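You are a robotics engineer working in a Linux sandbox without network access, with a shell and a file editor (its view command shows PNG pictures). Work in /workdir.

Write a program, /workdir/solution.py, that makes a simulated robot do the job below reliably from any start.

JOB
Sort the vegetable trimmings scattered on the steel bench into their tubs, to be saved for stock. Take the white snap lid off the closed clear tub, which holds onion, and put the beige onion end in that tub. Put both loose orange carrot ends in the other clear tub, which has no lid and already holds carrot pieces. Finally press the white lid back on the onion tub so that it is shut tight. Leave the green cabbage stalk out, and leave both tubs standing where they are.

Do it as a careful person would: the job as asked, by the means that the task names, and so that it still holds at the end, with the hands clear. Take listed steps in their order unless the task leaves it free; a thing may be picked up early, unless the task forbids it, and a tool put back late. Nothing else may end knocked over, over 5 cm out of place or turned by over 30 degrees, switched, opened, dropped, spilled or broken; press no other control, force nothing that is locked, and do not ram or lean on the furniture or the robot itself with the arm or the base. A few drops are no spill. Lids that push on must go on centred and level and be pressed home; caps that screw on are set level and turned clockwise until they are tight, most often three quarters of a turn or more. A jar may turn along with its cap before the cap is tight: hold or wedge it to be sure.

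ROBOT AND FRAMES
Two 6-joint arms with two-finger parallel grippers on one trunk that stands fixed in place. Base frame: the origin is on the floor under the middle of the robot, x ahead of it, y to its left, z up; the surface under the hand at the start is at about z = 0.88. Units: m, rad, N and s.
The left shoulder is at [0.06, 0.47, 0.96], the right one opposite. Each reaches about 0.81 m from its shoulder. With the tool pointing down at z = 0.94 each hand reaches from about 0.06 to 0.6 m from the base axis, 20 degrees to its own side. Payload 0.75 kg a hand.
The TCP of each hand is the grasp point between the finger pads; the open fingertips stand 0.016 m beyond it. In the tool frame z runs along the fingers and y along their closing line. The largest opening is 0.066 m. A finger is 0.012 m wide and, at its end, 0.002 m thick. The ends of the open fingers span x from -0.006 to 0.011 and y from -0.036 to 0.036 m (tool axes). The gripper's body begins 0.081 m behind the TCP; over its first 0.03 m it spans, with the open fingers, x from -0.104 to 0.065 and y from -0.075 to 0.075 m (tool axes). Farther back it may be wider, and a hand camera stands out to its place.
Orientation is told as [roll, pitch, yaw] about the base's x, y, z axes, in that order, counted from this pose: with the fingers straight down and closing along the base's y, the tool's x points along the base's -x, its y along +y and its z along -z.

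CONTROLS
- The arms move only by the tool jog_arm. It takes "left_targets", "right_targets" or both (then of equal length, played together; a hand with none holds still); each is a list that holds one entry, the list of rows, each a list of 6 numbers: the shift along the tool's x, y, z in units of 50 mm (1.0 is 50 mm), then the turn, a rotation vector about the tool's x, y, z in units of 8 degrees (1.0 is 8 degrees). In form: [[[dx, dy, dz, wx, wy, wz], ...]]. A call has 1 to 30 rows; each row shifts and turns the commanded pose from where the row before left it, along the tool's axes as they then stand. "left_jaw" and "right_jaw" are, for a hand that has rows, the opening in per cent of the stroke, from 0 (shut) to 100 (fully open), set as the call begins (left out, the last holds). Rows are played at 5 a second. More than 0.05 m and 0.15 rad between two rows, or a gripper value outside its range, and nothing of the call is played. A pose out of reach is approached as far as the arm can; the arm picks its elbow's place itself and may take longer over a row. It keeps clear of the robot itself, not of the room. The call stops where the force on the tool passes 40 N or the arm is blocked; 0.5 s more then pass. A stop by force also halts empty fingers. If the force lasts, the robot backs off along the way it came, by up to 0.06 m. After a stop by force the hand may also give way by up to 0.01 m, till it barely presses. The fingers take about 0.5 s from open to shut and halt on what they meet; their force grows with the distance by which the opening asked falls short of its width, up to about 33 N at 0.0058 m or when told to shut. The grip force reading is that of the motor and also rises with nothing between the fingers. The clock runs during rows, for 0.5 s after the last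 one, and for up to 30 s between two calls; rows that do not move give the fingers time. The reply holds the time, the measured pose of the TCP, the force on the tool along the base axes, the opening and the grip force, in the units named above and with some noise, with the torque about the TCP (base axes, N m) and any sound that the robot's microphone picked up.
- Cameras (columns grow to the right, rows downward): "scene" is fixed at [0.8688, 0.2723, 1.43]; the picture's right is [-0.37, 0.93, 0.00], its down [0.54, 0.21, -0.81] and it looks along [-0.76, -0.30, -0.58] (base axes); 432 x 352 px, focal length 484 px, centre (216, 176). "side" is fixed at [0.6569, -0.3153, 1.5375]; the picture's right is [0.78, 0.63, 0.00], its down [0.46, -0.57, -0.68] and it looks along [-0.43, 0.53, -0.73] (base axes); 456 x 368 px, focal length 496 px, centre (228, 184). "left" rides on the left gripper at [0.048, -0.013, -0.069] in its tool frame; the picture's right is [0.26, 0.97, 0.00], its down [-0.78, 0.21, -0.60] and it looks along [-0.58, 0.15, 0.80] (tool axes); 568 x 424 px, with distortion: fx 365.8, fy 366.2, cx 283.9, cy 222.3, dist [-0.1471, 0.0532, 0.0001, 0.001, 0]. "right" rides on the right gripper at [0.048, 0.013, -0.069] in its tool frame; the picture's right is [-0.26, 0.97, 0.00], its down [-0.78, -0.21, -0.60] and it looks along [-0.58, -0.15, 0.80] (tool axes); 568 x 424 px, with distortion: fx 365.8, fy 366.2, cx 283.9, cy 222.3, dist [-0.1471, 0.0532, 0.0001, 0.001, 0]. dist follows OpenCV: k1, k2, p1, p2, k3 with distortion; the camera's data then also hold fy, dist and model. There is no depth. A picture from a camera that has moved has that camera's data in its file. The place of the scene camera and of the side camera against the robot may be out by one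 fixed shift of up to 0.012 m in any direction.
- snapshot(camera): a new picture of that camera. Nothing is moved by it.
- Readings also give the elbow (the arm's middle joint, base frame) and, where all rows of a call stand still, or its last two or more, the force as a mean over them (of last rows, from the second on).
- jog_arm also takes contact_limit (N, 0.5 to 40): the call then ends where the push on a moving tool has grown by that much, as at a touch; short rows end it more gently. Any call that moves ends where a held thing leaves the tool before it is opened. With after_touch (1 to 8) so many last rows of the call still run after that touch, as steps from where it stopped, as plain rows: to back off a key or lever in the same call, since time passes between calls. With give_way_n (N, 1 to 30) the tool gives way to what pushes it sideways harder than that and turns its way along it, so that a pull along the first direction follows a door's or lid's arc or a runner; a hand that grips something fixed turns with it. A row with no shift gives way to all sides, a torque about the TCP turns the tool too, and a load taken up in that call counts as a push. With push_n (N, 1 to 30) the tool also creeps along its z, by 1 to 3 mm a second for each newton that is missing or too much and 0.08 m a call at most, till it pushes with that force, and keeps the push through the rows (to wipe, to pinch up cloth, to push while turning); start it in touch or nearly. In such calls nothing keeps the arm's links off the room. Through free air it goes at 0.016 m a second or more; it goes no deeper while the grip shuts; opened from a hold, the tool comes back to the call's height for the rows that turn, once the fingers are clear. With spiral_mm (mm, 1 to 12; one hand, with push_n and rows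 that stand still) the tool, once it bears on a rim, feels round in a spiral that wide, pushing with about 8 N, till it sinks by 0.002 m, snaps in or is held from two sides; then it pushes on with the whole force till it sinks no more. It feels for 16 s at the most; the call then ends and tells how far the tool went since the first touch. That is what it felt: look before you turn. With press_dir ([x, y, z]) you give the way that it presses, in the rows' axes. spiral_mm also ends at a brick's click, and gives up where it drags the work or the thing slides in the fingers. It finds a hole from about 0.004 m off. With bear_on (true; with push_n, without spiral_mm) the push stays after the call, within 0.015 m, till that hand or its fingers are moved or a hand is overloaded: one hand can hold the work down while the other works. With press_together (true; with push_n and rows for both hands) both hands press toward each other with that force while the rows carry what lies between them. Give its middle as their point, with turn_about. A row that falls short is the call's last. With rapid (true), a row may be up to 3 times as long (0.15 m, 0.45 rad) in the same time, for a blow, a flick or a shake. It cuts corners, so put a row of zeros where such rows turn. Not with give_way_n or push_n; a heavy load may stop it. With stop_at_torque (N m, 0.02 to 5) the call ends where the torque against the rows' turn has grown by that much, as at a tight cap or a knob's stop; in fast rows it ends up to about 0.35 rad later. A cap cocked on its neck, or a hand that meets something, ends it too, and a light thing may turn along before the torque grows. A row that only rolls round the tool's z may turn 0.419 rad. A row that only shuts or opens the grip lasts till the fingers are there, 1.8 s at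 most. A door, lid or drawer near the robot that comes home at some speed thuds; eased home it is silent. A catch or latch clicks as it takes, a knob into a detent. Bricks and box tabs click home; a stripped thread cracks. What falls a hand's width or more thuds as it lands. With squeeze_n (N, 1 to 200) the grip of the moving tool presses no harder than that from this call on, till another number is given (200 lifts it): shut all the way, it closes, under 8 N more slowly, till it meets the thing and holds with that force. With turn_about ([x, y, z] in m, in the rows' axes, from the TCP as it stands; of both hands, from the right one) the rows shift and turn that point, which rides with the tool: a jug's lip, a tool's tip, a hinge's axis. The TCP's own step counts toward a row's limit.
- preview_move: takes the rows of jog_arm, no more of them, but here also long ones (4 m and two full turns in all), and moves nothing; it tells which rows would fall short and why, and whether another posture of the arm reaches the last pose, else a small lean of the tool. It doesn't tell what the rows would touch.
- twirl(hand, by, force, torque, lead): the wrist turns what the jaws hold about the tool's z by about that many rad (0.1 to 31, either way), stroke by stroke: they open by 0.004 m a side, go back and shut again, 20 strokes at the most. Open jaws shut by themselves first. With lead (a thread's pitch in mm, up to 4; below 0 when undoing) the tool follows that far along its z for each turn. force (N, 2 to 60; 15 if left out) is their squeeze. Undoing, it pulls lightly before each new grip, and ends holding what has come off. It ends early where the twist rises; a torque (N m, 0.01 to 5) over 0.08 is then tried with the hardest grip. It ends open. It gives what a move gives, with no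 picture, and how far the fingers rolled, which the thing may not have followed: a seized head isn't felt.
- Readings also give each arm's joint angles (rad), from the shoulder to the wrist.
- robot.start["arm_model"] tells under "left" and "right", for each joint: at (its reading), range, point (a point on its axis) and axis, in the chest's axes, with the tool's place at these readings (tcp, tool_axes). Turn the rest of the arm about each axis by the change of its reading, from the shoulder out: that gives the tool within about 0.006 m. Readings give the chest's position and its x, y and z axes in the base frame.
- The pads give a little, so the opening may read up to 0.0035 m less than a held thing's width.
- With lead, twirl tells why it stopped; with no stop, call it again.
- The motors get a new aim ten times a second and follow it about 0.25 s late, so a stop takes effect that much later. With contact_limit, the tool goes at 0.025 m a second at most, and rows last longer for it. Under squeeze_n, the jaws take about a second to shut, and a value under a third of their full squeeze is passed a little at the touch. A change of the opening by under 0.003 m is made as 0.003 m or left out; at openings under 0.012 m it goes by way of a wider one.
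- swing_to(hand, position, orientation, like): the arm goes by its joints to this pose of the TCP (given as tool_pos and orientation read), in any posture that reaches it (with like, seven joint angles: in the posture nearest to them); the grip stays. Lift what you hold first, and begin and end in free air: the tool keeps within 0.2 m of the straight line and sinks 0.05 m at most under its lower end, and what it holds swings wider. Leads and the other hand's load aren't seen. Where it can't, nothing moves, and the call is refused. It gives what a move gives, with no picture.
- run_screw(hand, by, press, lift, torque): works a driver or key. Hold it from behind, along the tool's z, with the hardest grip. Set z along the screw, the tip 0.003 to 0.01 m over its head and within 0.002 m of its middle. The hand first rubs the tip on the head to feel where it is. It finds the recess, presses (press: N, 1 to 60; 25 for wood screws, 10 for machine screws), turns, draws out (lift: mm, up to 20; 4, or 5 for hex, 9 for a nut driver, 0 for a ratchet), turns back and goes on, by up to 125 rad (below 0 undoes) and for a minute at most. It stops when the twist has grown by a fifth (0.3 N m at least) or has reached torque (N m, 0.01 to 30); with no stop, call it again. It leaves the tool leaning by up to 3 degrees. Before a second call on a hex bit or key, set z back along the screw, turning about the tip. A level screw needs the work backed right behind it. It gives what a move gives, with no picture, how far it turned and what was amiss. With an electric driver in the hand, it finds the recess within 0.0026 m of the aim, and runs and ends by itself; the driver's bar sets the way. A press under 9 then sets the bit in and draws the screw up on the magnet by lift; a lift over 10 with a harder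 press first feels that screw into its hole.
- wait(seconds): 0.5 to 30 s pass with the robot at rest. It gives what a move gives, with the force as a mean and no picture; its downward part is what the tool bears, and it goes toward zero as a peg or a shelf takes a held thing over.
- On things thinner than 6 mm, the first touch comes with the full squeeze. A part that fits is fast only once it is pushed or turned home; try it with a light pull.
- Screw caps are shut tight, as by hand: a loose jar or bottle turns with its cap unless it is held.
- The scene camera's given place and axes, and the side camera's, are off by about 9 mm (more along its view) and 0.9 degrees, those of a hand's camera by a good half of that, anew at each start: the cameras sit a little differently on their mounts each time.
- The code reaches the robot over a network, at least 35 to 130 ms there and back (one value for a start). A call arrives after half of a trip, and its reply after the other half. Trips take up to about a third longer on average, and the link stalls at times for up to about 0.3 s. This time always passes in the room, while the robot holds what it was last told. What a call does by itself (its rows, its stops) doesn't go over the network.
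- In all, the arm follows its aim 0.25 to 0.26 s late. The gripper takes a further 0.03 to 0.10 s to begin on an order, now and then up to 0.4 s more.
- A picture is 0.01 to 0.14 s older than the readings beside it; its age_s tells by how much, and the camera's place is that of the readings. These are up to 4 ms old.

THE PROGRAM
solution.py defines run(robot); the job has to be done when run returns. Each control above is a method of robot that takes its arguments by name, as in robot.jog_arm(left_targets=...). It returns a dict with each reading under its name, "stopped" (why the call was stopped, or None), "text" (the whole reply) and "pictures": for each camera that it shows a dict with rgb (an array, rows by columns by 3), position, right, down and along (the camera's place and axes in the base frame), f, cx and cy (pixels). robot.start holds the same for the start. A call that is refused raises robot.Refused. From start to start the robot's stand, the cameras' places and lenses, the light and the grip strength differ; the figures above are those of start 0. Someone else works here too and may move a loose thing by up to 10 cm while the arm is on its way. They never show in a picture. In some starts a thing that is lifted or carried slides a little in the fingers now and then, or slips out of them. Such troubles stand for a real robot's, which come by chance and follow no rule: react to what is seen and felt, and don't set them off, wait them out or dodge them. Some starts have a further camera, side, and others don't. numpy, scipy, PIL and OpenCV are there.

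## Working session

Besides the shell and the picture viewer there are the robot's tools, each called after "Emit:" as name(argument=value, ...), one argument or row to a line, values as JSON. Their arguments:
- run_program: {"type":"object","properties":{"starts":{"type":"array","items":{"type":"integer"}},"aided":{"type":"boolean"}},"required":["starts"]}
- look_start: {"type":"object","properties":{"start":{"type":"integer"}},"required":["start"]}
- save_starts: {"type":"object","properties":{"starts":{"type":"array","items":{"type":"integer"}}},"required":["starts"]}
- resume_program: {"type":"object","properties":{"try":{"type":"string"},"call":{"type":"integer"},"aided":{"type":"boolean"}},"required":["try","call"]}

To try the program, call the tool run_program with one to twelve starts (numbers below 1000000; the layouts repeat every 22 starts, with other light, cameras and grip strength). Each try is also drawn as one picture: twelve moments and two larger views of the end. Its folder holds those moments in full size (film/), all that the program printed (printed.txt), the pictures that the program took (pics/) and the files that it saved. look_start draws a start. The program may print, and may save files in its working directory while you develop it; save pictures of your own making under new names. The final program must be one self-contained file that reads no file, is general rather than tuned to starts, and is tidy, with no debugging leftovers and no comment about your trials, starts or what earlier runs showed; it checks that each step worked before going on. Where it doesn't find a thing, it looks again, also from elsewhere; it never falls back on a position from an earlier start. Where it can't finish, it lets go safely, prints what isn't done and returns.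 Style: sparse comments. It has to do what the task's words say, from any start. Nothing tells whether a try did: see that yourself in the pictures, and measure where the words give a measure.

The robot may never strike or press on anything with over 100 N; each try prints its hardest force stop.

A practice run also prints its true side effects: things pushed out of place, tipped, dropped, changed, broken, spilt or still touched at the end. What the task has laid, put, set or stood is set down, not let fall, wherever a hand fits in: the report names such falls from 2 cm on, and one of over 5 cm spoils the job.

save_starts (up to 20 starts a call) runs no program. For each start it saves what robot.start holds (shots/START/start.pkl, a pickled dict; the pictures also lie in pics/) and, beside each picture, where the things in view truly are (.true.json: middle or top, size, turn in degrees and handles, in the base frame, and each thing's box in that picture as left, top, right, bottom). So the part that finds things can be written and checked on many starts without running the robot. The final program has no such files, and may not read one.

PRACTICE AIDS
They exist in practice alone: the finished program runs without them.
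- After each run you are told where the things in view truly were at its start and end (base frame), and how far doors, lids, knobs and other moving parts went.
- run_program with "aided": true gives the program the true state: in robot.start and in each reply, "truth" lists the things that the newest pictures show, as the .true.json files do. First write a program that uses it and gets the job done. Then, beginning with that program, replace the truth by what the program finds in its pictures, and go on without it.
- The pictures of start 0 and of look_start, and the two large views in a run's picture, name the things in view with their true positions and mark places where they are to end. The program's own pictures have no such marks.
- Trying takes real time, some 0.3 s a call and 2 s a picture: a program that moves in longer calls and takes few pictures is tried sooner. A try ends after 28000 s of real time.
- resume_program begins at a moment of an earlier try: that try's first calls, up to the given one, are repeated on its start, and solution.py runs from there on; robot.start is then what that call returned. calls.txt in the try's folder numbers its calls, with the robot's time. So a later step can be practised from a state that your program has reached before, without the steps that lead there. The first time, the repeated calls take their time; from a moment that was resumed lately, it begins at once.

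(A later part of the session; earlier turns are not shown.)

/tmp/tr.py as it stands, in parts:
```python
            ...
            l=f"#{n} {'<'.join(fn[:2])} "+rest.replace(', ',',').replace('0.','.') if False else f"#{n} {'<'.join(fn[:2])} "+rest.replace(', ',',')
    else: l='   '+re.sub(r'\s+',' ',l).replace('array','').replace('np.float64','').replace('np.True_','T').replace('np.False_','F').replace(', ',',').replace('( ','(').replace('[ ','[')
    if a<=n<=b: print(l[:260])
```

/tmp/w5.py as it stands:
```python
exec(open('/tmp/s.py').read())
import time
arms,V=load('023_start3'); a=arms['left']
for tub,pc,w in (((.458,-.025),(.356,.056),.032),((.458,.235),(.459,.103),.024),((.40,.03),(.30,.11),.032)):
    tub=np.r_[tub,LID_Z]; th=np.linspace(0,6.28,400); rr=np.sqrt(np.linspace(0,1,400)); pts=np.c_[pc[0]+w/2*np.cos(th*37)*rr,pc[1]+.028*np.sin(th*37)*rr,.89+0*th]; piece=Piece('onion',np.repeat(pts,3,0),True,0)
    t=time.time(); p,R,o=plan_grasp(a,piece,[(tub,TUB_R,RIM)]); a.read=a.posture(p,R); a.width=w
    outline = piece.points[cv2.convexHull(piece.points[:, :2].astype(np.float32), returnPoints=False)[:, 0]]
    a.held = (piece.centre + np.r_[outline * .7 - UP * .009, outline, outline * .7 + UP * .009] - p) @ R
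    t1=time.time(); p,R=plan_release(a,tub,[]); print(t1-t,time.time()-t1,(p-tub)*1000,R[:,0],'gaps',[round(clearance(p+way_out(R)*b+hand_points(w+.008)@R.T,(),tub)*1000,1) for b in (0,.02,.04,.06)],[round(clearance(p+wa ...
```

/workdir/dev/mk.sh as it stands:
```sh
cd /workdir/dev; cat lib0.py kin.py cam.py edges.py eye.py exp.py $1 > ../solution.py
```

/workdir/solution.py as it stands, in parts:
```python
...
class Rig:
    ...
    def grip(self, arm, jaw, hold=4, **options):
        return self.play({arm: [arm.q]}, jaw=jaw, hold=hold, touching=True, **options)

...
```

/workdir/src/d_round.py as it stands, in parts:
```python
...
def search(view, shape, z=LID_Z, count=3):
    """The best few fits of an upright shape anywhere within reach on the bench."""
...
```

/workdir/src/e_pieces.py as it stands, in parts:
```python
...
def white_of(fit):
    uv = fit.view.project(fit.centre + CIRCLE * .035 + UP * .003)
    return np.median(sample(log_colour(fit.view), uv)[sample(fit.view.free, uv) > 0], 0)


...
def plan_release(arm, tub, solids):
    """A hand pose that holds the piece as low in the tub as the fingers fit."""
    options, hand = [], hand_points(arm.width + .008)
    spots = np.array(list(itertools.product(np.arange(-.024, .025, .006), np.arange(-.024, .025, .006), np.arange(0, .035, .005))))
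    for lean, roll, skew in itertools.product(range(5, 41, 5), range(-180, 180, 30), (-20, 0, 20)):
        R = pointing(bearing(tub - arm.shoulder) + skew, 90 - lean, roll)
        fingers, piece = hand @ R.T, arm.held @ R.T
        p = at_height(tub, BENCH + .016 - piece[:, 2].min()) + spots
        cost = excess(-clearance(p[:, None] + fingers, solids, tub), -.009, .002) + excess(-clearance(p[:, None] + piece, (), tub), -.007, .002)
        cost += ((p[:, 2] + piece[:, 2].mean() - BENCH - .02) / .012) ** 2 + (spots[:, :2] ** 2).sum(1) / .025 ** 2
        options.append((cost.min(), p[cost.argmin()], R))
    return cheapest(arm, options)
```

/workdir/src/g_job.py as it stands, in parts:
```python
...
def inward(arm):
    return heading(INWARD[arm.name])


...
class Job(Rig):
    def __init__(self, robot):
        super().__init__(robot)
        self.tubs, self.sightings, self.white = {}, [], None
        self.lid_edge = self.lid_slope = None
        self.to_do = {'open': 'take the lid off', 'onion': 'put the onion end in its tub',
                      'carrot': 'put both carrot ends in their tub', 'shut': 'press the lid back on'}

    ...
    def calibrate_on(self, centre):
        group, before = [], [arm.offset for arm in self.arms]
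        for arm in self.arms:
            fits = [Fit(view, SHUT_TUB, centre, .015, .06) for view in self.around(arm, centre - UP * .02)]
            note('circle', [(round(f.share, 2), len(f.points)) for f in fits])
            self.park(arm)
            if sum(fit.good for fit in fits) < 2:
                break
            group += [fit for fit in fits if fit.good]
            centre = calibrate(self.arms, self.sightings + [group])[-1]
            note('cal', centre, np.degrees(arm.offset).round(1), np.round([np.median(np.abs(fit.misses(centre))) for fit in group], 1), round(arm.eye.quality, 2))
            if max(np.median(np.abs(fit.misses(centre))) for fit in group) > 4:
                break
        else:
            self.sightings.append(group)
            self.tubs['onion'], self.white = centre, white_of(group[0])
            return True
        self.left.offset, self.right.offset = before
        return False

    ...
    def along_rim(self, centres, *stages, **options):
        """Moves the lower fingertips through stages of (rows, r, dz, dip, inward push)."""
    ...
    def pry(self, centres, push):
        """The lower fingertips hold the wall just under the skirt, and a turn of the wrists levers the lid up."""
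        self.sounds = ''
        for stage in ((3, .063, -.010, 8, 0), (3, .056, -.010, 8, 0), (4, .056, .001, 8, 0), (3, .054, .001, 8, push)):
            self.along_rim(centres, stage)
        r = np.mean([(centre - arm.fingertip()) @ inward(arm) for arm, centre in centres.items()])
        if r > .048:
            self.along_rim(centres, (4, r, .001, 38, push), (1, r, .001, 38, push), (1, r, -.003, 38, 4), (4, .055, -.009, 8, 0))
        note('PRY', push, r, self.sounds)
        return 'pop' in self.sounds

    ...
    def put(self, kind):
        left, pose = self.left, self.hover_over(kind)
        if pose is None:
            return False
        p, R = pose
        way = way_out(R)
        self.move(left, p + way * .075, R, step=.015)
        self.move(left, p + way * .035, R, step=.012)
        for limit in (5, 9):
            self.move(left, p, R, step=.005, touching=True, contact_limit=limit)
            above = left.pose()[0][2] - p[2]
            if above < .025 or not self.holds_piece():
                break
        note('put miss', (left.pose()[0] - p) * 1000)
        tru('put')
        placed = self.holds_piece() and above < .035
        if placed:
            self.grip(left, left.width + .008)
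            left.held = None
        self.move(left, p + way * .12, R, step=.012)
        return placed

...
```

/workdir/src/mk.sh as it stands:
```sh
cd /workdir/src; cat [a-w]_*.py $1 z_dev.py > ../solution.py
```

```bash
cd /workdir/src; python3 /tmp/tr.py 031_start1 96 108 full | cut -c1-150; sed -i 's/hand_points(arm.width + .008)/hand_points(arm.width + .006)/; s/solids, tub), -.009, .002) + excess(-clearance(p\[:, None\] + piece, (), tub), -.007, .002)/solids, tub), -.005, .0015) + excess(-clearance(p[:, None] + piece, (), tub), -.005, .0015)/' e_pieces.py; sed -i 's/w+.008/w+.006/' /tmp/w5.py; python3 /tmp/w5.py | sed 's/np.float64//g'
```

```text
#96 move<pick left n=4 p=[0.2983,0.0592,0.9004] F=[2.2,-2.6,5.9] w=0.0579 t=151.6
    grasp miss [-0.0424 1.0573 0.4548]
#97 grip<pick left n=6 p=[0.2981,0.0603,0.8974] F=[-4.3,8.7,2.5] w=0.0326 t=154.8
#98 move<pick left n=9 p=[0.2956,0.0607,1.0238] F=[-5.0,10.9,-7.8] w=0.0326 t=157.1
    plan 14.3 9.0 lean 25 z 0.9403 stretch 0.5658
#99 travel<hover_over left n=10 p=[0.3966,-0.0204,1.0678] F=[-15.2,20.3,-9.3] w=0.0326 t=163.3
#100 left pic onion end[.399,-.026,1.061]/20 tub lid[.437,-.225,1.044]/16
    open tub [0.3931 -1.9446 0.2379] 0.87 46
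#101 move<put left n=4 p=[0.3996,-0.0319,1.008] F=[2.3,-2.9,6.3] w=0.0326 t=165.1
#102 move<put left n=3 p=[0.4062,-0.0431,0.9744] F=[1.6,-3.1,6.7] w=0.0326 t=166.2
#103 move<put left n=7 p=[0.4128,-0.0455,0.9447] F=[1.8,-2.6,-2.0] w=0.0326 t=168.2 stopped in row 7 (left hand): the force on the tool changed by as 
    put miss [-1.6176 3.9092 3.6947]
#104 scene pic scene tub[.403,-.034,.921]/0 onion end[.414,-.05,.938]/17 tub lid[.437,-.225,1.044]/17
    TRUE put tub[403 -34 921]/0 lid[437 -225 1044]/17
#105 grip<put left n=5 p=[0.4114,-0.0433,0.9444] F=[-4.2,6.6,-4.9] w=0.0406 t=170.0
#106 move<put left n=10 p=[0.3919,-0.0203,1.0556] F=[-0.3,-0.4,-8.4] w=0.0406 t=172.5
#107 travel<look_at left n=8 p=[0.3196,0.0953,1.1126] F=[10.5,-16.5,8.7] w=0.0658 t=174.7
#108 left pic left tub[.403,-.033,.921]/0 onion end[.426,-.041,.905]/45 tub lid[.436,-.225,1.043]/17
    pieces [('carrot',T,([0.398,0.106]),172,0.53)]
    plan 0.2 0.0 lean 0 z 0.899 stretch 0.5173
      plan 0.5 0.2 lean 10 z 0.9001 stretch 0.5014
      plan 14.7 9.1 lean 30 z 0.9457 stretch 0.5666
0.23428869247436523 3.091668128967285 [  6.      -6.     -15.2565] [-0.5427  0.6749 -0.5   ] gaps [(4.5), (15.4), (26.3), (37.2)] [(17.5), (25.9), (27.2), (29.3)] piece z 0.9357205605816173 0.921 0.5712560688289636
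      plan 2.2 1.3 lean 8 z 0.9027 stretch 0.5418
      plan 0.5 0.4 lean 5 z 0.9189 stretch 0.478
0.3189847469329834 3.0444674491882324 [  6.       0.     -42.1145] [-0.3309  0.9427 -0.0436] gaps [(4.5), (13.4), (22.1), (30.9)] [(21.9), (23.3), (24.8), (26.1)] piece z 0.9059675606138442 0.896 0.5241866987464396
      plan 0.2 0.2 lean 10 z 0.9001 stretch 0.428
      plan 4.7 4.3 lean 20 z 0.9333 stretch 0.535
0.28001856803894043 2.940291404724121 [  6.     -18.     -27.7166] [-0.2856  0.8952 -0.342 ] gaps [(6.0), (16.0), (25.0), (34.0)] [(6.1), (12.4), (18.8), (32.4)] piece z 0.9230432442317115 0.911 0.5585473966169844
```

```bash
cd /workdir/src; python3 - <<'E'
import re
s=open('e_pieces.py').read()
s=s.replace("BENCH + .016 - piece[:, 2].min()","BENCH + .024 - piece[:, 2].min()")
open('e_pieces.py','w').write(s)
s=open('g_job.py').read()
s=s.replace("self.grip(left, left.width + .008)","self.grip(left, left.width + .007)")
s=s.replace("""        for stage in ((3, .063, -.010, 8, 0), (3, .056, -.010, 8, 0), (4, .056, .001, 8, 0), (3, .054, .001, 8, push)):
            self.along_rim(centres, stage)
""","""        for stage in ((3, .063, -.010, 8, 0), (3, .056, -.010, 8, 0), (4, .056, .001, 8, 0)):
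            self.along_rim(centres, stage)
        back = inward(self.right) * np.clip((self.home - self.tubs['onion']) @ inward(self.right), -.004, .004)
        centres = {arm: centre + back for arm, centre in centres.items()}
        self.along_rim(centres, (3, .054, .001, 8, push))
""")
s=s.replace("""            self.tubs['onion'], self.white = centre, white_of(group[0])
""","""            self.tubs['onion'], self.home, self.white = centre, centre, white_of(group[0])
""")
s=s.replace("self.tubs, self.sightings, self.white = {}, [], None","self.tubs, self.sightings, self.home, self.white = {}, [], None, None")
open('g_job.py','w').write(s)
E
sh mk.sh; python3 -c "import ast;ast.parse(open('/workdir/solution.py').read())"
```

```text
(no output)
```

Emit:
run_program(
  starts=[10,11,12,13,14,15,16,17],
  aided=true,
)

```text
start 10: the program ran to its end; ended at 281 s after 166 calls; force stops 0; side effects: none; picture: runs/032_start10/film.png
truly, at the start (base frame, m): food tub middle [0.4, -0.02, 0.921], turned 90.0 degrees; onion end middle [0.299, 0.059, 0.89], turned 90.0 degrees; carrot end middle [0.302, 0.153, 0.889], turned 91.0 degrees; food tub middle [0.4, 0.24, 0.921], turned 90.0 degrees; carrot end middle [0.405, 0.11, 0.888], turned 91.0 degrees; food tub lid middle [0.4, -0.02, 0.961], turned 90.0 degrees; old carrot piece middle [0.387, 0.238, 0.892], turned 101.0 degrees; peeled onion half middle [0.374, -0.02, 0.895], turned 90.0 degrees; ramekin middle [0.36, -0.16, 0.9], turned 90.0 degrees; old carrot piece middle [0.419, 0.246, 0.893], turned 101.0 degrees; peeled onion half middle [0.413, 0.002, 0.895], turned 90.0 degrees; cabbage stalk middle [0.321, 0.36, 0.89], turned 90.0 degrees; table spoon middle [0.573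, 0.25, 0.885], turned -179.0 degrees; fork middle [0.577, 0.205, 0.885], turned 178.0 degrees; table spoon middle [0.571, 0.34, 0.885], turned -177.0 degrees; fork middle [0.587, 0.295, 0.885], turned -177.0 degrees
truly, at the end (base frame, m): food tub middle [0.394, -0.035, 0.921], turned 87.0 degrees; onion end middle [0.396, -0.039, 0.908], turned 162.0 degrees; carrot end middle [0.405, 0.241, 0.914], turned 68.0 degrees; food tub middle [0.4, 0.24, 0.921], turned 90.0 degrees; carrot end middle [0.406, 0.221, 0.898], turned 103.0 degrees; cabbage stalk middle [0.321, 0.36, 0.89], turned 90.0 degrees; old carrot piece middle [0.383, 0.239, 0.892], turned 94.0 degrees; old carrot piece middle [0.421, 0.248, 0.893], turned 107.0 degrees; ramekin middle [0.36, -0.16, 0.9], turned 90.0 degrees; table spoon middle [0.571, 0.34, 0.885], turned -177.0 degrees; table spoon middle [0.573, 0.25, 0.885], turned -179.0 degrees; fork middle [0.587, 0.295, 0.885], turned -177.0 degrees; food tub lid middle [0.394, -0.035, 0.961], turned 87.0 degrees; fork middle [0.577, 0.205, 0.885], turned 178.0 degrees; dinner plate middle [0.6, -0.26, 0.892], turned 90.0 degrees; peeled onion half middle [0.367, -0.035, 0.895], turned 88.0 degrees

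start 11: the program ran to its end; ended at 284 s after 163 calls; force stops 0; side effects: none; picture: runs/032_start11/film.png
truly, at the start (base frame, m): food tub middle [0.4, 0.03, 0.921], turned 90.0 degrees; onion end middle [0.299, 0.109, 0.89], turned 90.0 degrees; carrot end middle [0.302, 0.203, 0.889], turned 91.0 degrees; food tub middle [0.4, 0.29, 0.921], turned 90.0 degrees; carrot end middle [0.405, 0.16, 0.888], turned 91.0 degrees; old carrot piece middle [0.387, 0.288, 0.892], turned 101.0 degrees; food tub lid middle [0.4, 0.03, 0.961], turned 90.0 degrees; old carrot piece middle [0.419, 0.296, 0.893], turned 101.0 degrees; cabbage stalk middle [0.321, 0.41, 0.89], turned 90.0 degrees; peeled onion half middle [0.374, 0.03, 0.895], turned 90.0 degrees; table spoon middle [0.573, 0.3, 0.885], turned -179.0 degrees; fork middle [0.577, 0.255, 0.885], turned 178.0 degrees; table spoon middle [0.571, 0.39, 0.885], turned -177.0 degrees; fork middle [0.587, 0.345, 0.885], turned -177.0 degrees; ramekin middle [0.36, -0.11, 0.9], turned 90.0 degrees
truly, at the end (base frame, m): food tub middle [0.404, 0.017, 0.921], turned 89.0 degrees; onion end middle [0.402, 0.0, 0.911], turned 109.0 degrees; carrot end middle [0.402, 0.287, 0.912], turned 81.0 degrees; food tub middle [0.4, 0.29, 0.921], turned 90.0 degrees; carrot end middle [0.4, 0.322, 0.897], turned 162.0 degrees; cabbage stalk middle [0.321, 0.41, 0.89], turned 90.0 degrees; old carrot piece middle [0.387, 0.288, 0.892], turned 101.0 degrees; old carrot piece middle [0.415, 0.296, 0.893], turned 93.0 degrees; sponge middle [0.54, 0.49, 0.896]; table spoon middle [0.571, 0.39, 0.885], turned -177.0 degrees; table spoon middle [0.573, 0.3, 0.885], turned -179.0 degrees; ramekin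 middle [0.36, -0.11, 0.9], turned 90.0 degrees; fork middle [0.587, 0.345, 0.885], turned -177.0 degrees; fork middle [0.577, 0.255, 0.885], turned 178.0 degrees; food tub lid middle [0.404, 0.017, 0.961], turned 89.0 degrees; dinner plate middle [0.6, -0.21, 0.892], turned 90.0 degrees

start 12: the program ran to its end; ended at 306 s after 169 calls; force stops 0; side effects: none; picture: runs/032_start12/film.png
truly, at the start (base frame, m): food tub middle [0.45, -0.02, 0.921], turned 90.0 degrees; onion end middle [0.349, 0.059, 0.89], turned 90.0 degrees; carrot end middle [0.352, 0.153, 0.889], turned 91.0 degrees; food tub middle [0.45, 0.24, 0.921], turned 90.0 degrees; carrot end middle [0.455, 0.11, 0.888], turned 91.0 degrees; food tub lid middle [0.45, -0.02, 0.961], turned 90.0 degrees; old carrot piece middle [0.437, 0.238, 0.892], turned 101.0 degrees; ramekin middle [0.41, -0.16, 0.9], turned 90.0 degrees; old carrot piece middle [0.469, 0.246, 0.893], turned 101.0 degrees; peeled onion half middle [0.424, -0.02, 0.895], turned 90.0 degrees; cabbage stalk middle [0.371, 0.36, 0.89], turned 90.0 degrees; peeled onion half middle [0.463, -0.043, 0.895], turned 90.0 degrees; peeled onion half middle [0.463, 0.002, 0.895], turned 90.0 degrees; table spoon middle [0.623, 0.25, 0.885], turned -179.0 degrees; fork middle [0.627, 0.205, 0.885], turned 178.0 degrees; table spoon middle [0.621, 0.34, 0.885], turned -177.0 degrees
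truly, at the end (base frame, m): food tub middle [0.443, -0.039, 0.921], turned 89.0 degrees; onion end middle [0.445, -0.039, 0.908], turned 165.0 degrees; carrot end middle [0.455, 0.221, 0.897], turned 85.0 degrees; food tub middle [0.449, 0.242, 0.921], turned 93.0 degrees; carrot end middle [0.445, 0.263, 0.894], turned 117.0 degrees; cabbage stalk middle [0.371, 0.36, 0.89], turned 90.0 degrees; old carrot piece middle [0.427, 0.236, 0.892], turned 118.0 degrees; old carrot piece middle [0.478, 0.249, 0.893], turned 103.0 degrees; ramekin middle [0.41, -0.16, 0.9], turned 90.0 degrees; table spoon middle [0.621, 0.34, 0.885], turned -177.0 degrees; food tub lid middle [0.443, -0.039, 0.961], turned 91.0 degrees; table spoon middle [0.623, 0.25, 0.885], turned -179.0 degrees; fork middle [0.637, 0.295, 0.885], turned -177.0 degrees; peeled onion half middle [0.456, -0.061, 0.895], turned 86.0 degrees; dinner plate middle [0.65, -0.26, 0.892], turned 90.0 degrees; peeled onion half middle [0.417, -0.035, 0.895], turned 90.0 degrees

start 13: the program ran to its end; ended at 428 s after 243 calls; force stops 0; side effects: none; picture: runs/032_start13/film.png
truly, at the start (base frame, m): food tub middle [0.4, -0.02, 0.921], turned 90.0 degrees; onion end middle [0.299, 0.059, 0.89], turned 90.0 degrees; carrot end middle [0.302, 0.153, 0.889], turned 91.0 degrees; food tub middle [0.4, 0.24, 0.921], turned 90.0 degrees; carrot end middle [0.405, 0.11, 0.888], turned 91.0 degrees; food tub lid middle [0.4, -0.02, 0.961], turned 90.0 degrees; ramekin middle [0.36, -0.16, 0.9], turned 90.0 degrees; peeled onion half middle [0.374, -0.02, 0.895], turned 90.0 degrees; peeled onion half middle [0.413, 0.002, 0.895], turned 90.0 degrees; old carrot piece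 middle [0.387, 0.238, 0.892], turned 101.0 degrees; old carrot piece middle [0.419, 0.246, 0.893], turned 101.0 degrees; cabbage stalk middle [0.321, 0.36, 0.89], turned 90.0 degrees; fork middle [0.577, 0.205, 0.885], turned 178.0 degrees; table spoon middle [0.573, 0.25, 0.885], turned -179.0 degrees; fork middle [0.587, 0.295, 0.885], turned -177.0 degrees; table spoon middle [0.571, 0.34, 0.885], turned -177.0 degrees
truly, at the end (base frame, m): food tub middle [0.398, -0.028, 0.921], turned 89.0 degrees; onion end middle [0.406, -0.036, 0.912], turned 136.0 degrees; carrot end middle [0.402, 0.227, 0.913], turned 64.0 degrees; food tub middle [0.403, 0.241, 0.921], turned 90.0 degrees; carrot end middle [0.403, 0.263, 0.897], turned 110.0 degrees; cabbage stalk middle [0.321, 0.36, 0.89], turned 90.0 degrees; old carrot piece middle [0.387, 0.236, 0.892], turned 106.0 degrees; old carrot piece middle [0.422, 0.247, 0.893], turned 89.0 degrees; ramekin middle [0.36, -0.16, 0.9], turned 90.0 degrees; sponge middle [0.54, 0.44, 0.896]; table spoon middle [0.571, 0.34, 0.885], turned -177.0 degrees; table spoon middle [0.573, 0.25, 0.885], turned -179.0 degrees; fork middle [0.587, 0.295, 0.885], turned -177.0 degrees; dinner plate middle [0.6, -0.26, 0.892], turned 90.0 degrees; fork middle [0.577, 0.205, 0.885], turned 178.0 degrees; food tub lid middle [0.398, -0.028, 0.961], turned 74.0 degrees

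start 14: the program ran to its end; ended at 293 s after 173 calls; force stops 0; side effects: none; picture: runs/032_start14/film.png
truly, at the start (base frame, m): food tub middle [0.4, 0.03, 0.921], turned 90.0 degrees; onion end middle [0.299, 0.109, 0.89], turned 90.0 degrees; carrot end middle [0.302, 0.203, 0.889], turned 91.0 degrees; food tub middle [0.4, 0.29, 0.921], turned 90.0 degrees; carrot end middle [0.405, 0.16, 0.888], turned 91.0 degrees; old carrot piece middle [0.387, 0.288, 0.892], turned 101.0 degrees; old carrot piece middle [0.419, 0.296, 0.893], turned 101.0 degrees; cabbage stalk middle [0.321, 0.41, 0.89], turned 90.0 degrees; food tub lid middle [0.4, 0.03, 0.961], turned 90.0 degrees; peeled onion half middle [0.413, 0.052, 0.895], turned 90.0 degrees; table spoon middle [0.573, 0.3, 0.885], turned -179.0 degrees; peeled onion half middle [0.374, 0.03, 0.895], turned 90.0 degrees; fork middle [0.577, 0.255, 0.885], turned 178.0 degrees; table spoon middle [0.571, 0.39, 0.885], turned -177.0 degrees; fork middle [0.587, 0.345, 0.885], turned -177.0 degrees; peeled onion half middle [0.413, 0.007, 0.895], turned 90.0 degrees
truly, at the end (base frame, m): food tub middle [0.404, 0.022, 0.921], turned 89.0 degrees; onion end middle [0.403, 0.009, 0.911], turned 106.0 degrees; carrot end middle [0.402, 0.266, 0.916], turned 70.0 degrees; food tub middle [0.4, 0.29, 0.921], turned 90.0 degrees; carrot end middle [0.409, 0.272, 0.901], turned 117.0 degrees; cabbage stalk middle [0.321, 0.41, 0.89], turned 90.0 degrees; old carrot piece middle [0.387, 0.288, 0.892], turned 100.0 degrees; old carrot piece middle [0.422, 0.296, 0.893], turned 103.0 degrees; table spoon middle [0.571, 0.39, 0.885], turned -177.0 degrees; table spoon middle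 [0.573, 0.3, 0.885], turned -179.0 degrees; ramekin middle [0.36, -0.11, 0.9], turned 90.0 degrees; fork middle [0.587, 0.345, 0.885], turned -177.0 degrees; fork middle [0.577, 0.255, 0.885], turned 178.0 degrees; food tub lid middle [0.404, 0.022, 0.961], turned 86.0 degrees; dinner plate middle [0.6, -0.21, 0.892], turned 90.0 degrees; peeled onion half middle [0.414, 0.045, 0.895], turned 75.0 degrees

start 15: the program ran to its end; ended at 278 s after 160 calls; force stops 0; side effects: none; picture: runs/032_start15/film.png
truly, at the start (base frame, m): food tub middle [0.45, -0.02, 0.921], turned 90.0 degrees; onion end middle [0.349, 0.059, 0.89], turned 90.0 degrees; carrot end middle [0.352, 0.153, 0.889], turned 91.0 degrees; food tub middle [0.45, 0.24, 0.921], turned 90.0 degrees; carrot end middle [0.455, 0.11, 0.888], turned 91.0 degrees; food tub lid middle [0.45, -0.02, 0.961], turned 90.0 degrees; ramekin middle [0.41, -0.16, 0.9], turned 90.0 degrees; peeled onion half middle [0.424, -0.02, 0.895], turned 90.0 degrees; old carrot piece middle [0.437, 0.238, 0.892], turned 101.0 degrees; old carrot piece middle [0.469, 0.246, 0.893], turned 101.0 degrees; peeled onion half middle [0.463, 0.002, 0.895], turned 90.0 degrees; cabbage stalk middle [0.371, 0.36, 0.89], turned 90.0 degrees; table spoon middle [0.623, 0.25, 0.885], turned -179.0 degrees; fork middle [0.627, 0.205, 0.885], turned 178.0 degrees; table spoon middle [0.621, 0.34, 0.885], turned -177.0 degrees; fork middle [0.637, 0.295, 0.885], turned -177.0 degrees
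truly, at the end (base frame, m): food tub middle [0.443, -0.045, 0.921], turned 87.0 degrees; onion end middle [0.456, -0.048, 0.907], turned 166.0 degrees; carrot end middle [0.456, 0.219, 0.899], turned 77.0 degrees; food tub middle [0.45, 0.241, 0.921], turned 90.0 degrees; carrot end middle [0.45, 0.264, 0.894], turned 119.0 degrees; cabbage stalk middle [0.371, 0.36, 0.89], turned 90.0 degrees; old carrot piece middle [0.432, 0.236, 0.892], turned 109.0 degrees; old carrot piece middle [0.481, 0.243, 0.893], turned 93.0 degrees; ramekin middle [0.41, -0.16, 0.9], turned 90.0 degrees; table spoon middle [0.621, 0.34, 0.885], turned -177.0 degrees; food tub lid middle [0.443, -0.045, 0.961], turned 89.0 degrees; table spoon middle [0.623, 0.25, 0.885], turned -179.0 degrees; fork middle [0.637, 0.295, 0.885], turned -177.0 degrees; peeled onion half middle [0.451, -0.071, 0.895], turned 89.0 degrees; peeled onion half middle [0.416, -0.045, 0.895], turned 90.0 degrees; fork middle [0.627, 0.205, 0.885], turned 178.0 degrees

start 16: the program ran to its end; ended at 289 s after 158 calls; force stops 0; side effects: none; picture: runs/032_start16/film.png
truly, at the start (base frame, m): food tub middle [0.4, -0.02, 0.921], turned 90.0 degrees; onion end middle [0.299, 0.059, 0.89], turned 90.0 degrees; carrot end middle [0.302, 0.153, 0.889], turned 91.0 degrees; food tub middle [0.4, 0.24, 0.921], turned 90.0 degrees; carrot end middle [0.405, 0.11, 0.888], turned 91.0 degrees; food tub lid middle [0.4, -0.02, 0.961], turned 90.0 degrees; ramekin middle [0.36, -0.16, 0.9], turned 90.0 degrees; peeled onion half middle [0.374, -0.02, 0.895], turned 90.0 degrees; peeled onion half middle [0.413, 0.002, 0.895], turned 90.0 degrees; old carrot piece middle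 [0.387, 0.238, 0.892], turned 101.0 degrees; old carrot piece middle [0.419, 0.246, 0.893], turned 101.0 degrees; cabbage stalk middle [0.321, 0.36, 0.89], turned 90.0 degrees; fork middle [0.577, 0.205, 0.885], turned 178.0 degrees; table spoon middle [0.573, 0.25, 0.885], turned -179.0 degrees; dinner plate middle [0.6, -0.26, 0.892], turned 90.0 degrees
truly, at the end (base frame, m): food tub middle [0.402, -0.034, 0.921], turned 88.0 degrees; onion end middle [0.423, -0.039, 0.91], turned 162.0 degrees; carrot end middle [0.404, 0.222, 0.898], turned 84.0 degrees; food tub middle [0.399, 0.244, 0.921], turned 91.0 degrees; carrot end middle [0.395, 0.264, 0.896], turned 109.0 degrees; cabbage stalk middle [0.321, 0.36, 0.89], turned 90.0 degrees; old carrot piece middle [0.377, 0.235, 0.892], turned 118.0 degrees; old carrot piece middle [0.429, 0.249, 0.893], turned 102.0 degrees; ramekin middle [0.36, -0.16, 0.9], turned 90.0 degrees; sponge middle [0.54, 0.44, 0.896]; table spoon middle [0.571, 0.34, 0.885], turned -177.0 degrees; table spoon middle [0.573, 0.25, 0.885], turned -179.0 degrees; fork middle [0.587, 0.295, 0.885], turned -177.0 degrees; food tub lid middle [0.402, -0.034, 0.961], turned 88.0 degrees; dinner plate middle [0.6, -0.26, 0.892], turned 90.0 degrees; fork middle [0.577, 0.205, 0.885], turned 178.0 degrees

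start 17: the program ran to its end; ended at 336 s after 193 calls; force stops 0; side effects: none; picture: runs/032_start17/film.png
truly, at the start (base frame, m): food tub middle [0.4, 0.03, 0.921], turned 90.0 degrees; onion end middle [0.299, 0.109, 0.89], turned 90.0 degrees; carrot end middle [0.302, 0.203, 0.889], turned 91.0 degrees; food tub middle [0.4, 0.29, 0.921], turned 90.0 degrees; carrot end middle [0.405, 0.16, 0.888], turned 91.0 degrees; food tub lid middle [0.4, 0.03, 0.961], turned 90.0 degrees; old carrot piece middle [0.387, 0.288, 0.892], turned 101.0 degrees; old carrot piece middle [0.419, 0.296, 0.893], turned 101.0 degrees; peeled onion half middle [0.374, 0.03, 0.895], turned 90.0 degrees; peeled onion half middle [0.413, 0.052, 0.895], turned 90.0 degrees; cabbage stalk middle [0.321, 0.41, 0.89], turned 90.0 degrees; peeled onion half middle [0.413, 0.007, 0.895], turned 90.0 degrees; table spoon middle [0.573, 0.3, 0.885], turned -179.0 degrees; fork middle [0.577, 0.255, 0.885], turned 178.0 degrees; ramekin middle [0.36, -0.11, 0.9], turned 90.0 degrees; table spoon middle [0.571, 0.39, 0.885], turned -177.0 degrees
truly, at the end (base frame, m): food tub middle [0.409, -0.004, 0.921], turned 82.0 degrees; onion end middle [0.407, -0.018, 0.911], turned 94.0 degrees; carrot end middle [0.41, 0.292, 0.92], turned 146.0 degrees; food tub middle [0.4, 0.29, 0.921], turned 90.0 degrees; carrot end middle [0.399, 0.312, 0.898], turned 110.0 degrees; cabbage stalk middle [0.321, 0.41, 0.89], turned 90.0 degrees; old carrot piece middle [0.386, 0.288, 0.892], turned 104.0 degrees; old carrot piece middle [0.417, 0.297, 0.893], turned 92.0 degrees; sponge middle [0.54, 0.49, 0.896]; table spoon middle [0.571, 0.39, 0.885], turned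 -177.0 degrees; table spoon middle [0.573, 0.3, 0.885], turned -179.0 degrees; ramekin middle [0.36, -0.11, 0.9], turned 90.0 degrees; fork middle [0.587, 0.345, 0.885], turned -177.0 degrees; fork middle [0.577, 0.255, 0.885], turned 178.0 degrees; dinner plate middle [0.6, -0.21, 0.892], turned 90.0 degrees; food tub lid middle [0.409, -0.004, 0.961], turned 87.0 degrees
```

```bash
cd /workdir; cat > /tmp/sum.py <<'E'
import sys,glob,re
for d in sorted(glob.glob(f'/workdir/runs/{sys.argv[1]}'),key=lambda d:(d[14:17],int(d.split('start')[1]))):
    out=[]
    for l in open(d+'/trace.txt'):
        l=re.sub(r'\s+',' ',l.strip())
        if l.startswith('PRY'): out.append('P'+l.split()[1]+('!' if 'pop' in l else ''))
        elif l.startswith('SNAP'): out.append('S'+l.split()[-1]+('!' if 'snap' in l else ''))
        elif l.startswith('TRUE'):
            m=re.findall(r'\[ ?(-?\d+) +(-?\d+) +(-?\d+)\]/(\d+)',l); tag=l.split()[1]
            if tag=='put': out.append('put'+(f'/{m[1][3]}' if len(m)>1 else '')); continue
            if len(m)==2: out.append(f"{tag[:3]}({m[0][0]},{m[0][1]}|{int(m[1][0])-int(m[0][0])},{int(m[1][1])-int(m[0][1])}/{m[1][3]})")
        elif 'heard' in l and l.startswith('#') and 'pop' not in l and 'snap' not in l: out.append(l.split()[0]+re.search(r"heard[^']*",l)[0])
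        elif l.startswith('#') and 'stopped' in l and 'as much as was asked' not in l: out.append(l.split()[0]+'STOP')
        elif l.startswith('grasp miss'): out.append('g')
    print(d[14:],' '.join(out),open(d+'/printed.txt').read().strip().replace('\n','; '))
E
python3 /tmp/sum.py '032*'; python3 /tmp/tr.py 032_start13 40 250 | grep -v '^ *rim' | grep -v 'pic $' | grep -vE 'plan|miss' | cut -c1-200
```

```text
032_start10 P10 P12! pop(396,-19|0,0/0) g put/21 g put/22 g put/22 tou(395,-22|-3,10/23) ope(395,-22|-3,7/10) hoo(395,-30|0,-1/6) out(396,-33|-1,0/0) S12! end(394,-35|0,0/0) 
032_start11 P10 P12! pop(398,28|0,0/0) g put/22 g put/22 g put/23 tou(403,23|-3,12/23) ope(403,23|1,7/13) hoo(404,18|1,-1/5) out(404,17|1,0/0) S15! end(404,17|0,0/0) 
032_start12 P10 P12! pop(444,-22|0,0/0) g put/15 g #103STOP g put/15 g put/16 tou(445,-24|-4,7/15) ope(444,-24|-3,10/10) hoo(445,-30|0,0/8) out(446,-36|0,0/0) S9! end(443,-39|0,0/0) 
032_start13 P10! pop(398,-22|-8,10/6) nud(398,-23|-6,9/6) nud(399,-23|-5,8/6) nud(399,-23|-4,4/5) nud(400,-24|0,0/0) pop(400,-24|0,0/0) g put/14 g put/13 g put/12 tou(399,-26|-1,7/12) ope(399,-26|-3,9/14) hoo(399,-26|-2,9/6) out(399,-26|-2,9/6) nud(399,-27|0,0/0) S9! end(398,-28|0,0/0) 
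032_start14 P10 P12 P14! pop(405,27|0,0/0) g put/20 g put/21 g put/23 tou(406,25|-2,12/24) ope(406,24|0,7/10) hoo(406,24|0,0/7) out(406,24|0,0/0) S18! end(404,22|0,0/0) 
032_start15 P10! pop(451,-22|0,0/0) g put/21 g put/21 g put/22 tou(450,-26|-2,9/23) ope(450,-27|-2,8/12) hoo(450,-33|0,-1/9) out(450,-36|1,2/3) nud(445,-44|0,0/0) S15! end(443,-45|0,0/0) 
032_start16 P10 P12! pop(402,-21|0,-1/0) g put/21 g put/22 g put/22 tou(402,-26|-1,8/20) ope(402,-26|-1,6/10) hoo(403,-30|0,-2/5) out(404,-31|0,0/0) S15! end(402,-34|0,0/0) 
032_start17 P10 P12 P14! pop(403,29|0,0/0) g put/21 g put/22 g put/23 tou(404,25|-4,10/24) ope(407,23|1,8/9) hoo(408,12|2,-2/6) out(414,6|2,8/5) nud(411,-1|0,-1/0) S12! end(409,-4|0,0/0) 
    near [(([0. ,0.1,0.1]),(0.95),([0.5,0.5])),(([0.2,-0.2,0.4]),(0.89),([-0.1,1.1]))]
#46 along_rim<pry left n=11 p=[0.3927,0.0466,0.9828] F=[2.1,-1.3,5.9] w=0.066 right n=11 p=[0.4157,-0.0866,0.987] F=[0.1,1.7,4.8] w=0.066 t=87.8  ['heard: pop']
    PRY 10 0.0539 heard: pop
#48 right pic right tub[.398,-.022,.921]/0 tub lid[.39,-.012,.965]/6
#49 left pic left tub[.398,-.022,.921]/0
    near [(([-2.6,-4.9,4.7]),(0.81),([-2.1,-2.8])),(([-4.4,0.1,2.1]),(0.91),([-5.6,-3.2]))]
#50 scene pic scene tub[.398,-.022,.921]/0
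    TRUE popped tub[398 -22 921]/0 lid[390 -12 965]/6
#65 right pic right tub[.398,-.023,.921]/0 tub lid[.391,-.01,.965]/7
    lid [(([-4.8,10.4,4.6]),([-5.6,-2.8]),(0.97)),(([-4.7,10.4,4.2]),([-5.4,-2.8]),(0.94))]
#74 scene pic scene tub[.398,-.023,.921]/0 tub lid[.392,-.014,.965]/6
    TRUE nudged tub[398 -23 921]/0 lid[392 -14 965]/6
    lid [(([1.1,-3.9,4.4]),([-4.5,-3.1]),(0.98)),(([1.2,-4.1,4.1]),([-4.3,-2.9]),(1.0))]
#84 scene pic scene tub[.399,-.023,.921]/0 tub lid[.394,-.015,.966]/6
    TRUE nudged tub[399 -23 921]/0 lid[394 -15 966]/6
#86 right pic right tub[.399,-.023,.921]/0
    lid [(([2.3,-0.9,4.3]),([-5. ,-2.6]),(0.96)),(([2.5,-1.3,4.1]),([-4.8,-2.4]),(1.0))]
#95 scene pic tub lid[.395,-.019,.965]/5
    TRUE nudged tub[399 -23 921]/0 lid[395 -19 965]/5
    lid [(([0.8,-4. ,4.3]),([-3.6,-2.9]),(1.0)),(([1. ,-4.1,3.9]),([-3.4,-2.7]),(1.0))]
#106 scene pic scene tub[.4,-.024,.921]/0 tub lid[.4,-.024,.962]/0
    TRUE nudged tub[400 -24 921]/0 lid[400 -24 962]/0
#108 right pic right tub[.4,-.024,.921]/0
    lid [(([4.7,-4.8,1.2]),([0.1,0.3]),(1.0)),(([4.5,-5. ,1. ]),([0.2,0.4]),(1.0))]
    side [0.2 -0.8 0.8] [0.2 0.4] 0.94 94
    side [0.5 -0.2 0.3] [-0.1 0.4] 0.89 86
    side [0.3 -0.1 0.4] [0. 0.3] 0.95 83
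#120 left pic left tub[.4,-.024,.921]/0
    side [-0.3 -0.1 2.5] [0.3 0. ] 0.83 85
    side [-0.5 0.4 0.1] [0.3 0.3] 0.91 88
    side [0.4 0.3 0.1] [0.1 0.4] 0.91 77
    near [(([0.8,-0.8,-0. ]),(0.94),([0.3,0.4])),(([-0. ,0.2,-0.7]),(0.85),([0.3,1.4]))]
    TRUE popped tub[400 -24 921]/0 lid[400 -24 962]/0
#142 left pic left tub[.399,-.027,.921]/0 tub lid[.43,-.209,1.057]/15
    open tub [-1.0344 -1.8583 1.1628] 0.83 131
#144 left pic tub lid[.431,-.209,1.057]/15
    pieces [('carrot',T,([0.397,0.106]),174,0.52)]
    pieces [('carrot',T,([0.297,0.153]),4,0.52),('carrot',T,([0.397,0.107]),174,0.52),('onion',T,([0.295,0.06 ]),171,0.1)]
    pieces [('carrot',F,([0.397,0.096]),118,0.52),('onion',T,([0.295,0.06 ]),174,0.1)]
#155 left pic onion end[.393,-.016,1.048]/9 tub lid[.431,-.209,1.057]/14
    open tub [-0.4632 0.0095 0.8011] 0.93 51
#159 scene pic scene tub[.399,-.027,.921]/0 onion end[.41,-.045,.928]/9
    TRUE put tub[399 -27 921]/0 lid[431 -209 1057]/14
#163 left pic left tub[.399,-.026,.921]/0 onion end[.407,-.035,.912]/21
    pieces [('carrot',T,([0.397,0.107]),174,0.52)]
    pieces [('carrot',T,([0.398,0.107]),168,0.53)]
#172 left pic carrot end[.4,.246,1.044]/20 tub lid[.431,-.209,1.057]/13
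    open tub [2.7619 0.9318 -0.8643] 0.99 70
#176 scene pic scene tub[.399,-.026,.921]/0 carrot end[.408,.246,.915]/20 tub lid[.432,-.209,1.057]/13
    TRUE put tub[399 -26 921]/0 lid[432 -209 1057]/13
#180 left pic carrot end[.398,.261,.901]/28
    pieces []
    pieces [('carrot',F,([0.297,0.154]),4,0.52)]
#184 left pic tub lid[.432,-.209,1.057]/12
    pieces [('cabbage',F,([0.321,0.359]),173,-0.05)]
    pieces [('carrot',T,([0.297,0.153]),5,0.52)]
    pieces [('carrot',F,([0.297,0.153]),6,0.51),('onion',F,([0.436,-0.099]),107,0.08)]
#195 left pic carrot end[.396,.242,1.035]/13
    open tub [0.0123 0.4532 -1.2045] 0.98 63
#198 move<put left n=8 p=[0.4025,0.2369,0.9284] F=[-7.4,3.8,-4.6] w=0.0298 t=357.7 stopped in row 8 (left hand): the force on the tool changed by as much as was asked; the commanded pose now lies on t
#199 scene pic carrot end[.403,.24,.92]/13 tub[.403,.241,.921]/0 carrot end[.402,.263,.897]/27
    TRUE put tub[399 -26 921]/0 lid[432 -209 1057]/12
#203 left pic carrot end[.402,.227,.913]/23 carrot end[.403,.263,.897]/27 tub lid[.432,-.209,1.057]/11
    open tub [0.4263 -0.1173 1.5079] 0.82 129
#205 left pic tub lid[.392,-.01,1.039]/12
    held lid [6.3 0.5 4.1] [-12.1 -2.2] 0.92 55
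#208 left pic tub lid[.398,-.019,.995]/12
    held lid [6.6 0.5 4. ] [-11.5 -2.1] 0.77 49
#211 scene pic tub lid[.398,-.019,.976]/12
    TRUE touch tub[399 -26 921]/0 lid[398 -19 976]/12
#214 scene pic tub lid[.396,-.017,.972]/14
    TRUE open tub[399 -26 921]/0 lid[396 -17 972]/14
#216 scene pic onion end[.406,-.035,.912]/21 tub lid[.397,-.017,.965]/6
    TRUE hook tub[399 -26 921]/0 lid[397 -17 965]/6
    TRUE out tub[399 -26 921]/0 lid[397 -17 965]/6
#221 right pic right tub[.399,-.026,.921]/0
    lid [(([-1.8,8.4,3.8]),([-5.3,-1.1]),(1.0)),(([-1.6,8.3,3.4]),([-5.2,-1. ]),(1.0))]
#230 scene pic tub lid[.399,-.027,.962]/0
    TRUE nudged tub[399 -27 921]/0 lid[399 -27 962]/0
#232 right pic right tub[.399,-.027,.921]/0
    lid [(([3.5,-8.8,0.9]),([0.1,0.1]),(1.0)),(([3. ,-9.2,0.7]),([0.1,0.2]),(1.0))]
#239 press<press_lid right n=2 p=[0.3918,-0.0299,0.9875] F=[9.2,11.0,19.0] w=0.0 t=421.9  ['heard: snap']
    SNAP heard: snap 9
#243 scene pic scene tub[.398,-.028,.921]/0 onion end[.406,-.036,.912]/21 tub lid[.398,-.028,.961]/0
    TRUE end tub[398 -28 921]/0 lid[398 -28 961]/0
```

```bash
cd /workdir; grep -A0 '^#103' runs/032_start12/trace.txt | cut -c1-500; python3 /tmp/tr.py 032_start12 98 108 full | cut -c1-170; python3 /tmp/tr.py 032_start17 150 190 full | cut -c1-170
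```

```text
#103 move<pick<sort<do left n=9 p=[0.4442, 0.1014, 0.9509] F=[0.6, -0.8, -0.8] w=0.0 t=192.1 stopped in row 4 (left hand): the held thing left the tool; the commanded pose is now the measured one ['stopped in row 4 (left hand): the held thing left the tool; the commanded pose is now the measured one']
#98 left pic 
    pieces [('carrot',F,([0.448,0.107]),169,0.55)]
    plan 1.4 1.3 lean 8 z 0.9028 stretch 0.5277
#99 travel<pick left n=2 p=[0.4421,0.1004,0.9689] F=[17.2,-18.6,3.2] w=0.0555 t=184.3
#100 move<pick left n=3 p=[0.445,0.1024,0.9271] F=[2.3,-1.9,5.5] w=0.0524 t=185.5
#101 move<pick left n=3 p=[0.449,0.1011,0.9048] F=[2.3,-2.6,5.1] w=0.0524 t=186.8
    grasp miss [0.4706 0.0066 0.4023]
#102 grip<pick left n=6 p=[0.4493,0.1017,0.9031] F=[-2.0,-0.1,8.4] w=0.0262 t=190.0
#103 move<pick left n=9 p=[0.4442,0.1014,0.9509] F=[0.6,-0.8,-0.8] w=0.0 t=192.1 stopped in row 4 (left hand): the held thing left the tool; the commanded pose is now the
#104 travel<look_at left n=8 p=[0.299,0.0968,1.124] F=[9.8,-14.9,8.3] w=0.0661 t=194.4
#105 left pic carrot end[.455,.112,.888]/24
    pieces [('carrot',T,([0.449,0.108]),0,0.51)]
    plan 1.6 1.3 lean 8 z 0.903 stretch 0.5317
#106 travel<pick left n=8 p=[0.442,0.1022,1.0055] F=[-16.5,16.6,-7.1] w=0.0661 t=197.4
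#107 left pic tub lid[.48,-.21,1.041]/15
    pieces [('carrot',F,([0.448,0.109]),175,0.56)]
    plan 1.4 1.3 lean 8 z 0.9029 stretch 0.5284
#108 travel<pick left n=2 p=[0.4421,0.1016,0.9666] F=[18.5,-20.3,2.7] w=0.0555 t=199.5
#150 move<put left n=10 p=[0.4002,0.2901,1.0423] F=[1.7,0.7,-7.6] w=0.0368 t=270.7
#151 travel<look_at left n=8 p=[0.3465,0.0818,1.0755] F=[-9.8,14.6,-6.9] w=0.0658 t=272.9
#152 left pic carrot end[.41,.292,.92]/24 carrot end[.399,.312,.898]/32
    open tub [-1.5186 2.6147 -0.3391] 0.8 127
#153 move<lay_lid right n=14 p=[0.4189,-0.0214,1.0515] F=[-12.9,-8.9,1.3] w=0.0067 t=277.0
#154 left pic tub lid[.402,.035,1.03]/23
    held lid [4.1 -1.2 -2.4] [-23. -5.4] 0.95 56
#155 move<lay_lid right n=5 p=[0.4194,-0.0209,1.0176] F=[1.2,1.4,5.4] w=0.0067 t=279.5
#156 move<lay_lid right n=1 p=[0.4206,-0.0201,1.0207] F=[-4.8,-2.3,-4.2] w=0.0067 t=280.3
#157 left pic tub lid[.403,.036,.999]/24
    held lid [4. -3.1 -3.8] [-21.9 -3.4] 0.84 52
#158 move<lay_lid right n=3 p=[0.4174,-0.0207,1.0048] F=[-0.1,0.4,4.1] w=0.0067 t=282.4
#159 move<lay_lid right n=1 p=[0.4181,-0.0209,1.004] F=[1.8,1.4,4.6] w=0.0067 t=283.2
#160 scene pic tub lid[.4,.035,.983]/24
    TRUE touch tub[404 25 921]/0 lid[400 35 983]/24
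#161 move<lay_lid right n=5 p=[0.4248,-0.0258,0.9909] F=[0.4,1.9,7.2] w=0.0064 t=284.9
#162 grip<lay_lid right n=5 p=[0.4249,-0.0279,0.9859] F=[-0.5,0.6,4.0] w=0.0302 t=286.6
#163 scene pic scene tub[.407,.023,.921]/0 onion end[.405,.008,.912]/27 tub lid[.408,.031,.968]/9
    TRUE open tub[407 23 921]/0 lid[408 31 968]/9
#164 along_rim<lay_lid right n=8 p=[0.4273,-0.0472,0.9785] F=[5.4,4.5,-6.3] w=0.0299 t=288.9
    rim (8,0.06,0.013,10,0) [([62.5,1.6,3.8])]
#165 scene pic scene tub[.408,.012,.93]/13 onion end[.406,.0,.918]/23 tub lid[.41,.01,.976]/6
    TRUE hook tub[408 12 930]/13 lid[410 10 976]/6
#166 along_rim<lay_lid right n=16 p=[0.4387,-0.0828,1.0602] F=[1.1,2.4,-7.7] w=0.0302 t=292.7
    rim (4,0.11,0.085,35,0) [([110.8,-3.4,76.2])]
#167 scene pic scene tub[.414,.006,.921]/0 onion end[.411,-.008,.912]/30 tub lid[.416,.014,.965]/5
    TRUE out tub[414 6 921]/0 lid[416 14 965]/5
#168 travel<park left n=11 p=[0.3065,0.3834,1.1527] F=[11.0,-4.6,6.9] w=0.0658 t=295.6
#169 travel<look_at right n=10 p=[0.3653,-0.0232,1.0515] F=[2.5,2.5,-5.1] w=0.0661 t=298.2
#170 right pic right tub[.414,.006,.921]/0
#171 travel<look_at right n=12 p=[0.354,-0.0311,1.0543] F=[10.9,17.4,4.0] w=0.0661 t=302.2
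#172 right pic 
    lid [(([11. ,-10.4,4.7]),([-5.5,1.5]),(0.94)),(([10.7,-10.3,4.6]),([-5.4,1.6]),(0.98))]
#173 travel<nudge right n=13 p=[0.4393,0.1014,1.0403] F=[-15.3,-23.2,-8.0] w=0.0 t=306.3
#174 move<nudge right n=6 p=[0.4295,0.104,0.9618] F=[18.7,28.0,3.0] w=0.0 t=308.1
#175 move<nudge right n=2 p=[0.4361,0.1015,0.9718] F=[1.2,3.0,-8.2] w=0.0 t=309.1
#176 move<nudge right n=8 p=[0.4249,0.0797,0.9736] F=[15.4,25.6,1.9] w=0.0 t=311.2
#177 move<nudge right n=6 p=[0.4316,0.0992,0.9885] F=[-15.0,-24.6,-6.1] w=0.0 t=313.0
#178 move<shift right n=3 p=[0.4336,0.102,1.0636] F=[-9.4,-16.9,-5.0] w=0.0 t=314.2
#179 scene pic scene tub[.411,-.001,.921]/0 onion end[.409,-.015,.912]/29 tub lid[.411,-.002,.962]/0
    TRUE nudged tub[411 -1 921]/0 lid[411 -2 962]/0
#180 travel<look_at right n=12 p=[0.3628,-0.0481,1.0385] F=[11.2,17.5,5.1] w=0.0658 t=317.3
#181 right pic right tub[.411,-.001,.921]/0
#182 travel<look_at right n=13 p=[0.3656,-0.0403,1.0523] F=[11.5,16.3,3.8] w=0.0658 t=321.4
#183 right pic 
    lid [(([-5. ,-15.8,1.9]),([-0.3,-0.1]),(0.95)),(([-5.4,-15.7,1.8]),([-0.,0.]),(1.0))]
#184 travel<press_lid right n=14 p=[0.4022,-0.0027,1.0556] F=[-10.3,-13.0,-4.5] w=0.0 t=325.8
#185 move<press_lid right n=2 p=[0.403,-0.0097,1.0004] F=[0.9,1.1,6.6] w=0.0 t=326.7
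#186 move<press_lid right n=3 p=[0.4046,-0.0045,0.9909] F=[4.5,5.0,10.8] w=0.0 t=327.9
#187 press<press_lid right n=2 p=[0.4036,-0.0052,0.9904] F=[3.0,1.0,9.9] w=0.0 t=328.9
#188 press<press_lid right n=2 p=[0.4032,-0.0057,0.99] F=[2.1,2.5,13.0] w=0.0 t=329.9
#189 press<press_lid right n=2 p=[0.4025,-0.0066,0.9891] F=[2.2,0.7,14.0] w=0.0 t=330.8  ['heard: snap']
    SNAP heard: snap 12
#190 move<shift right n=4 p=[0.4019,-0.0067,1.0123] F=[0.3,1.7,-8.6] w=0.0 t=332.2
```

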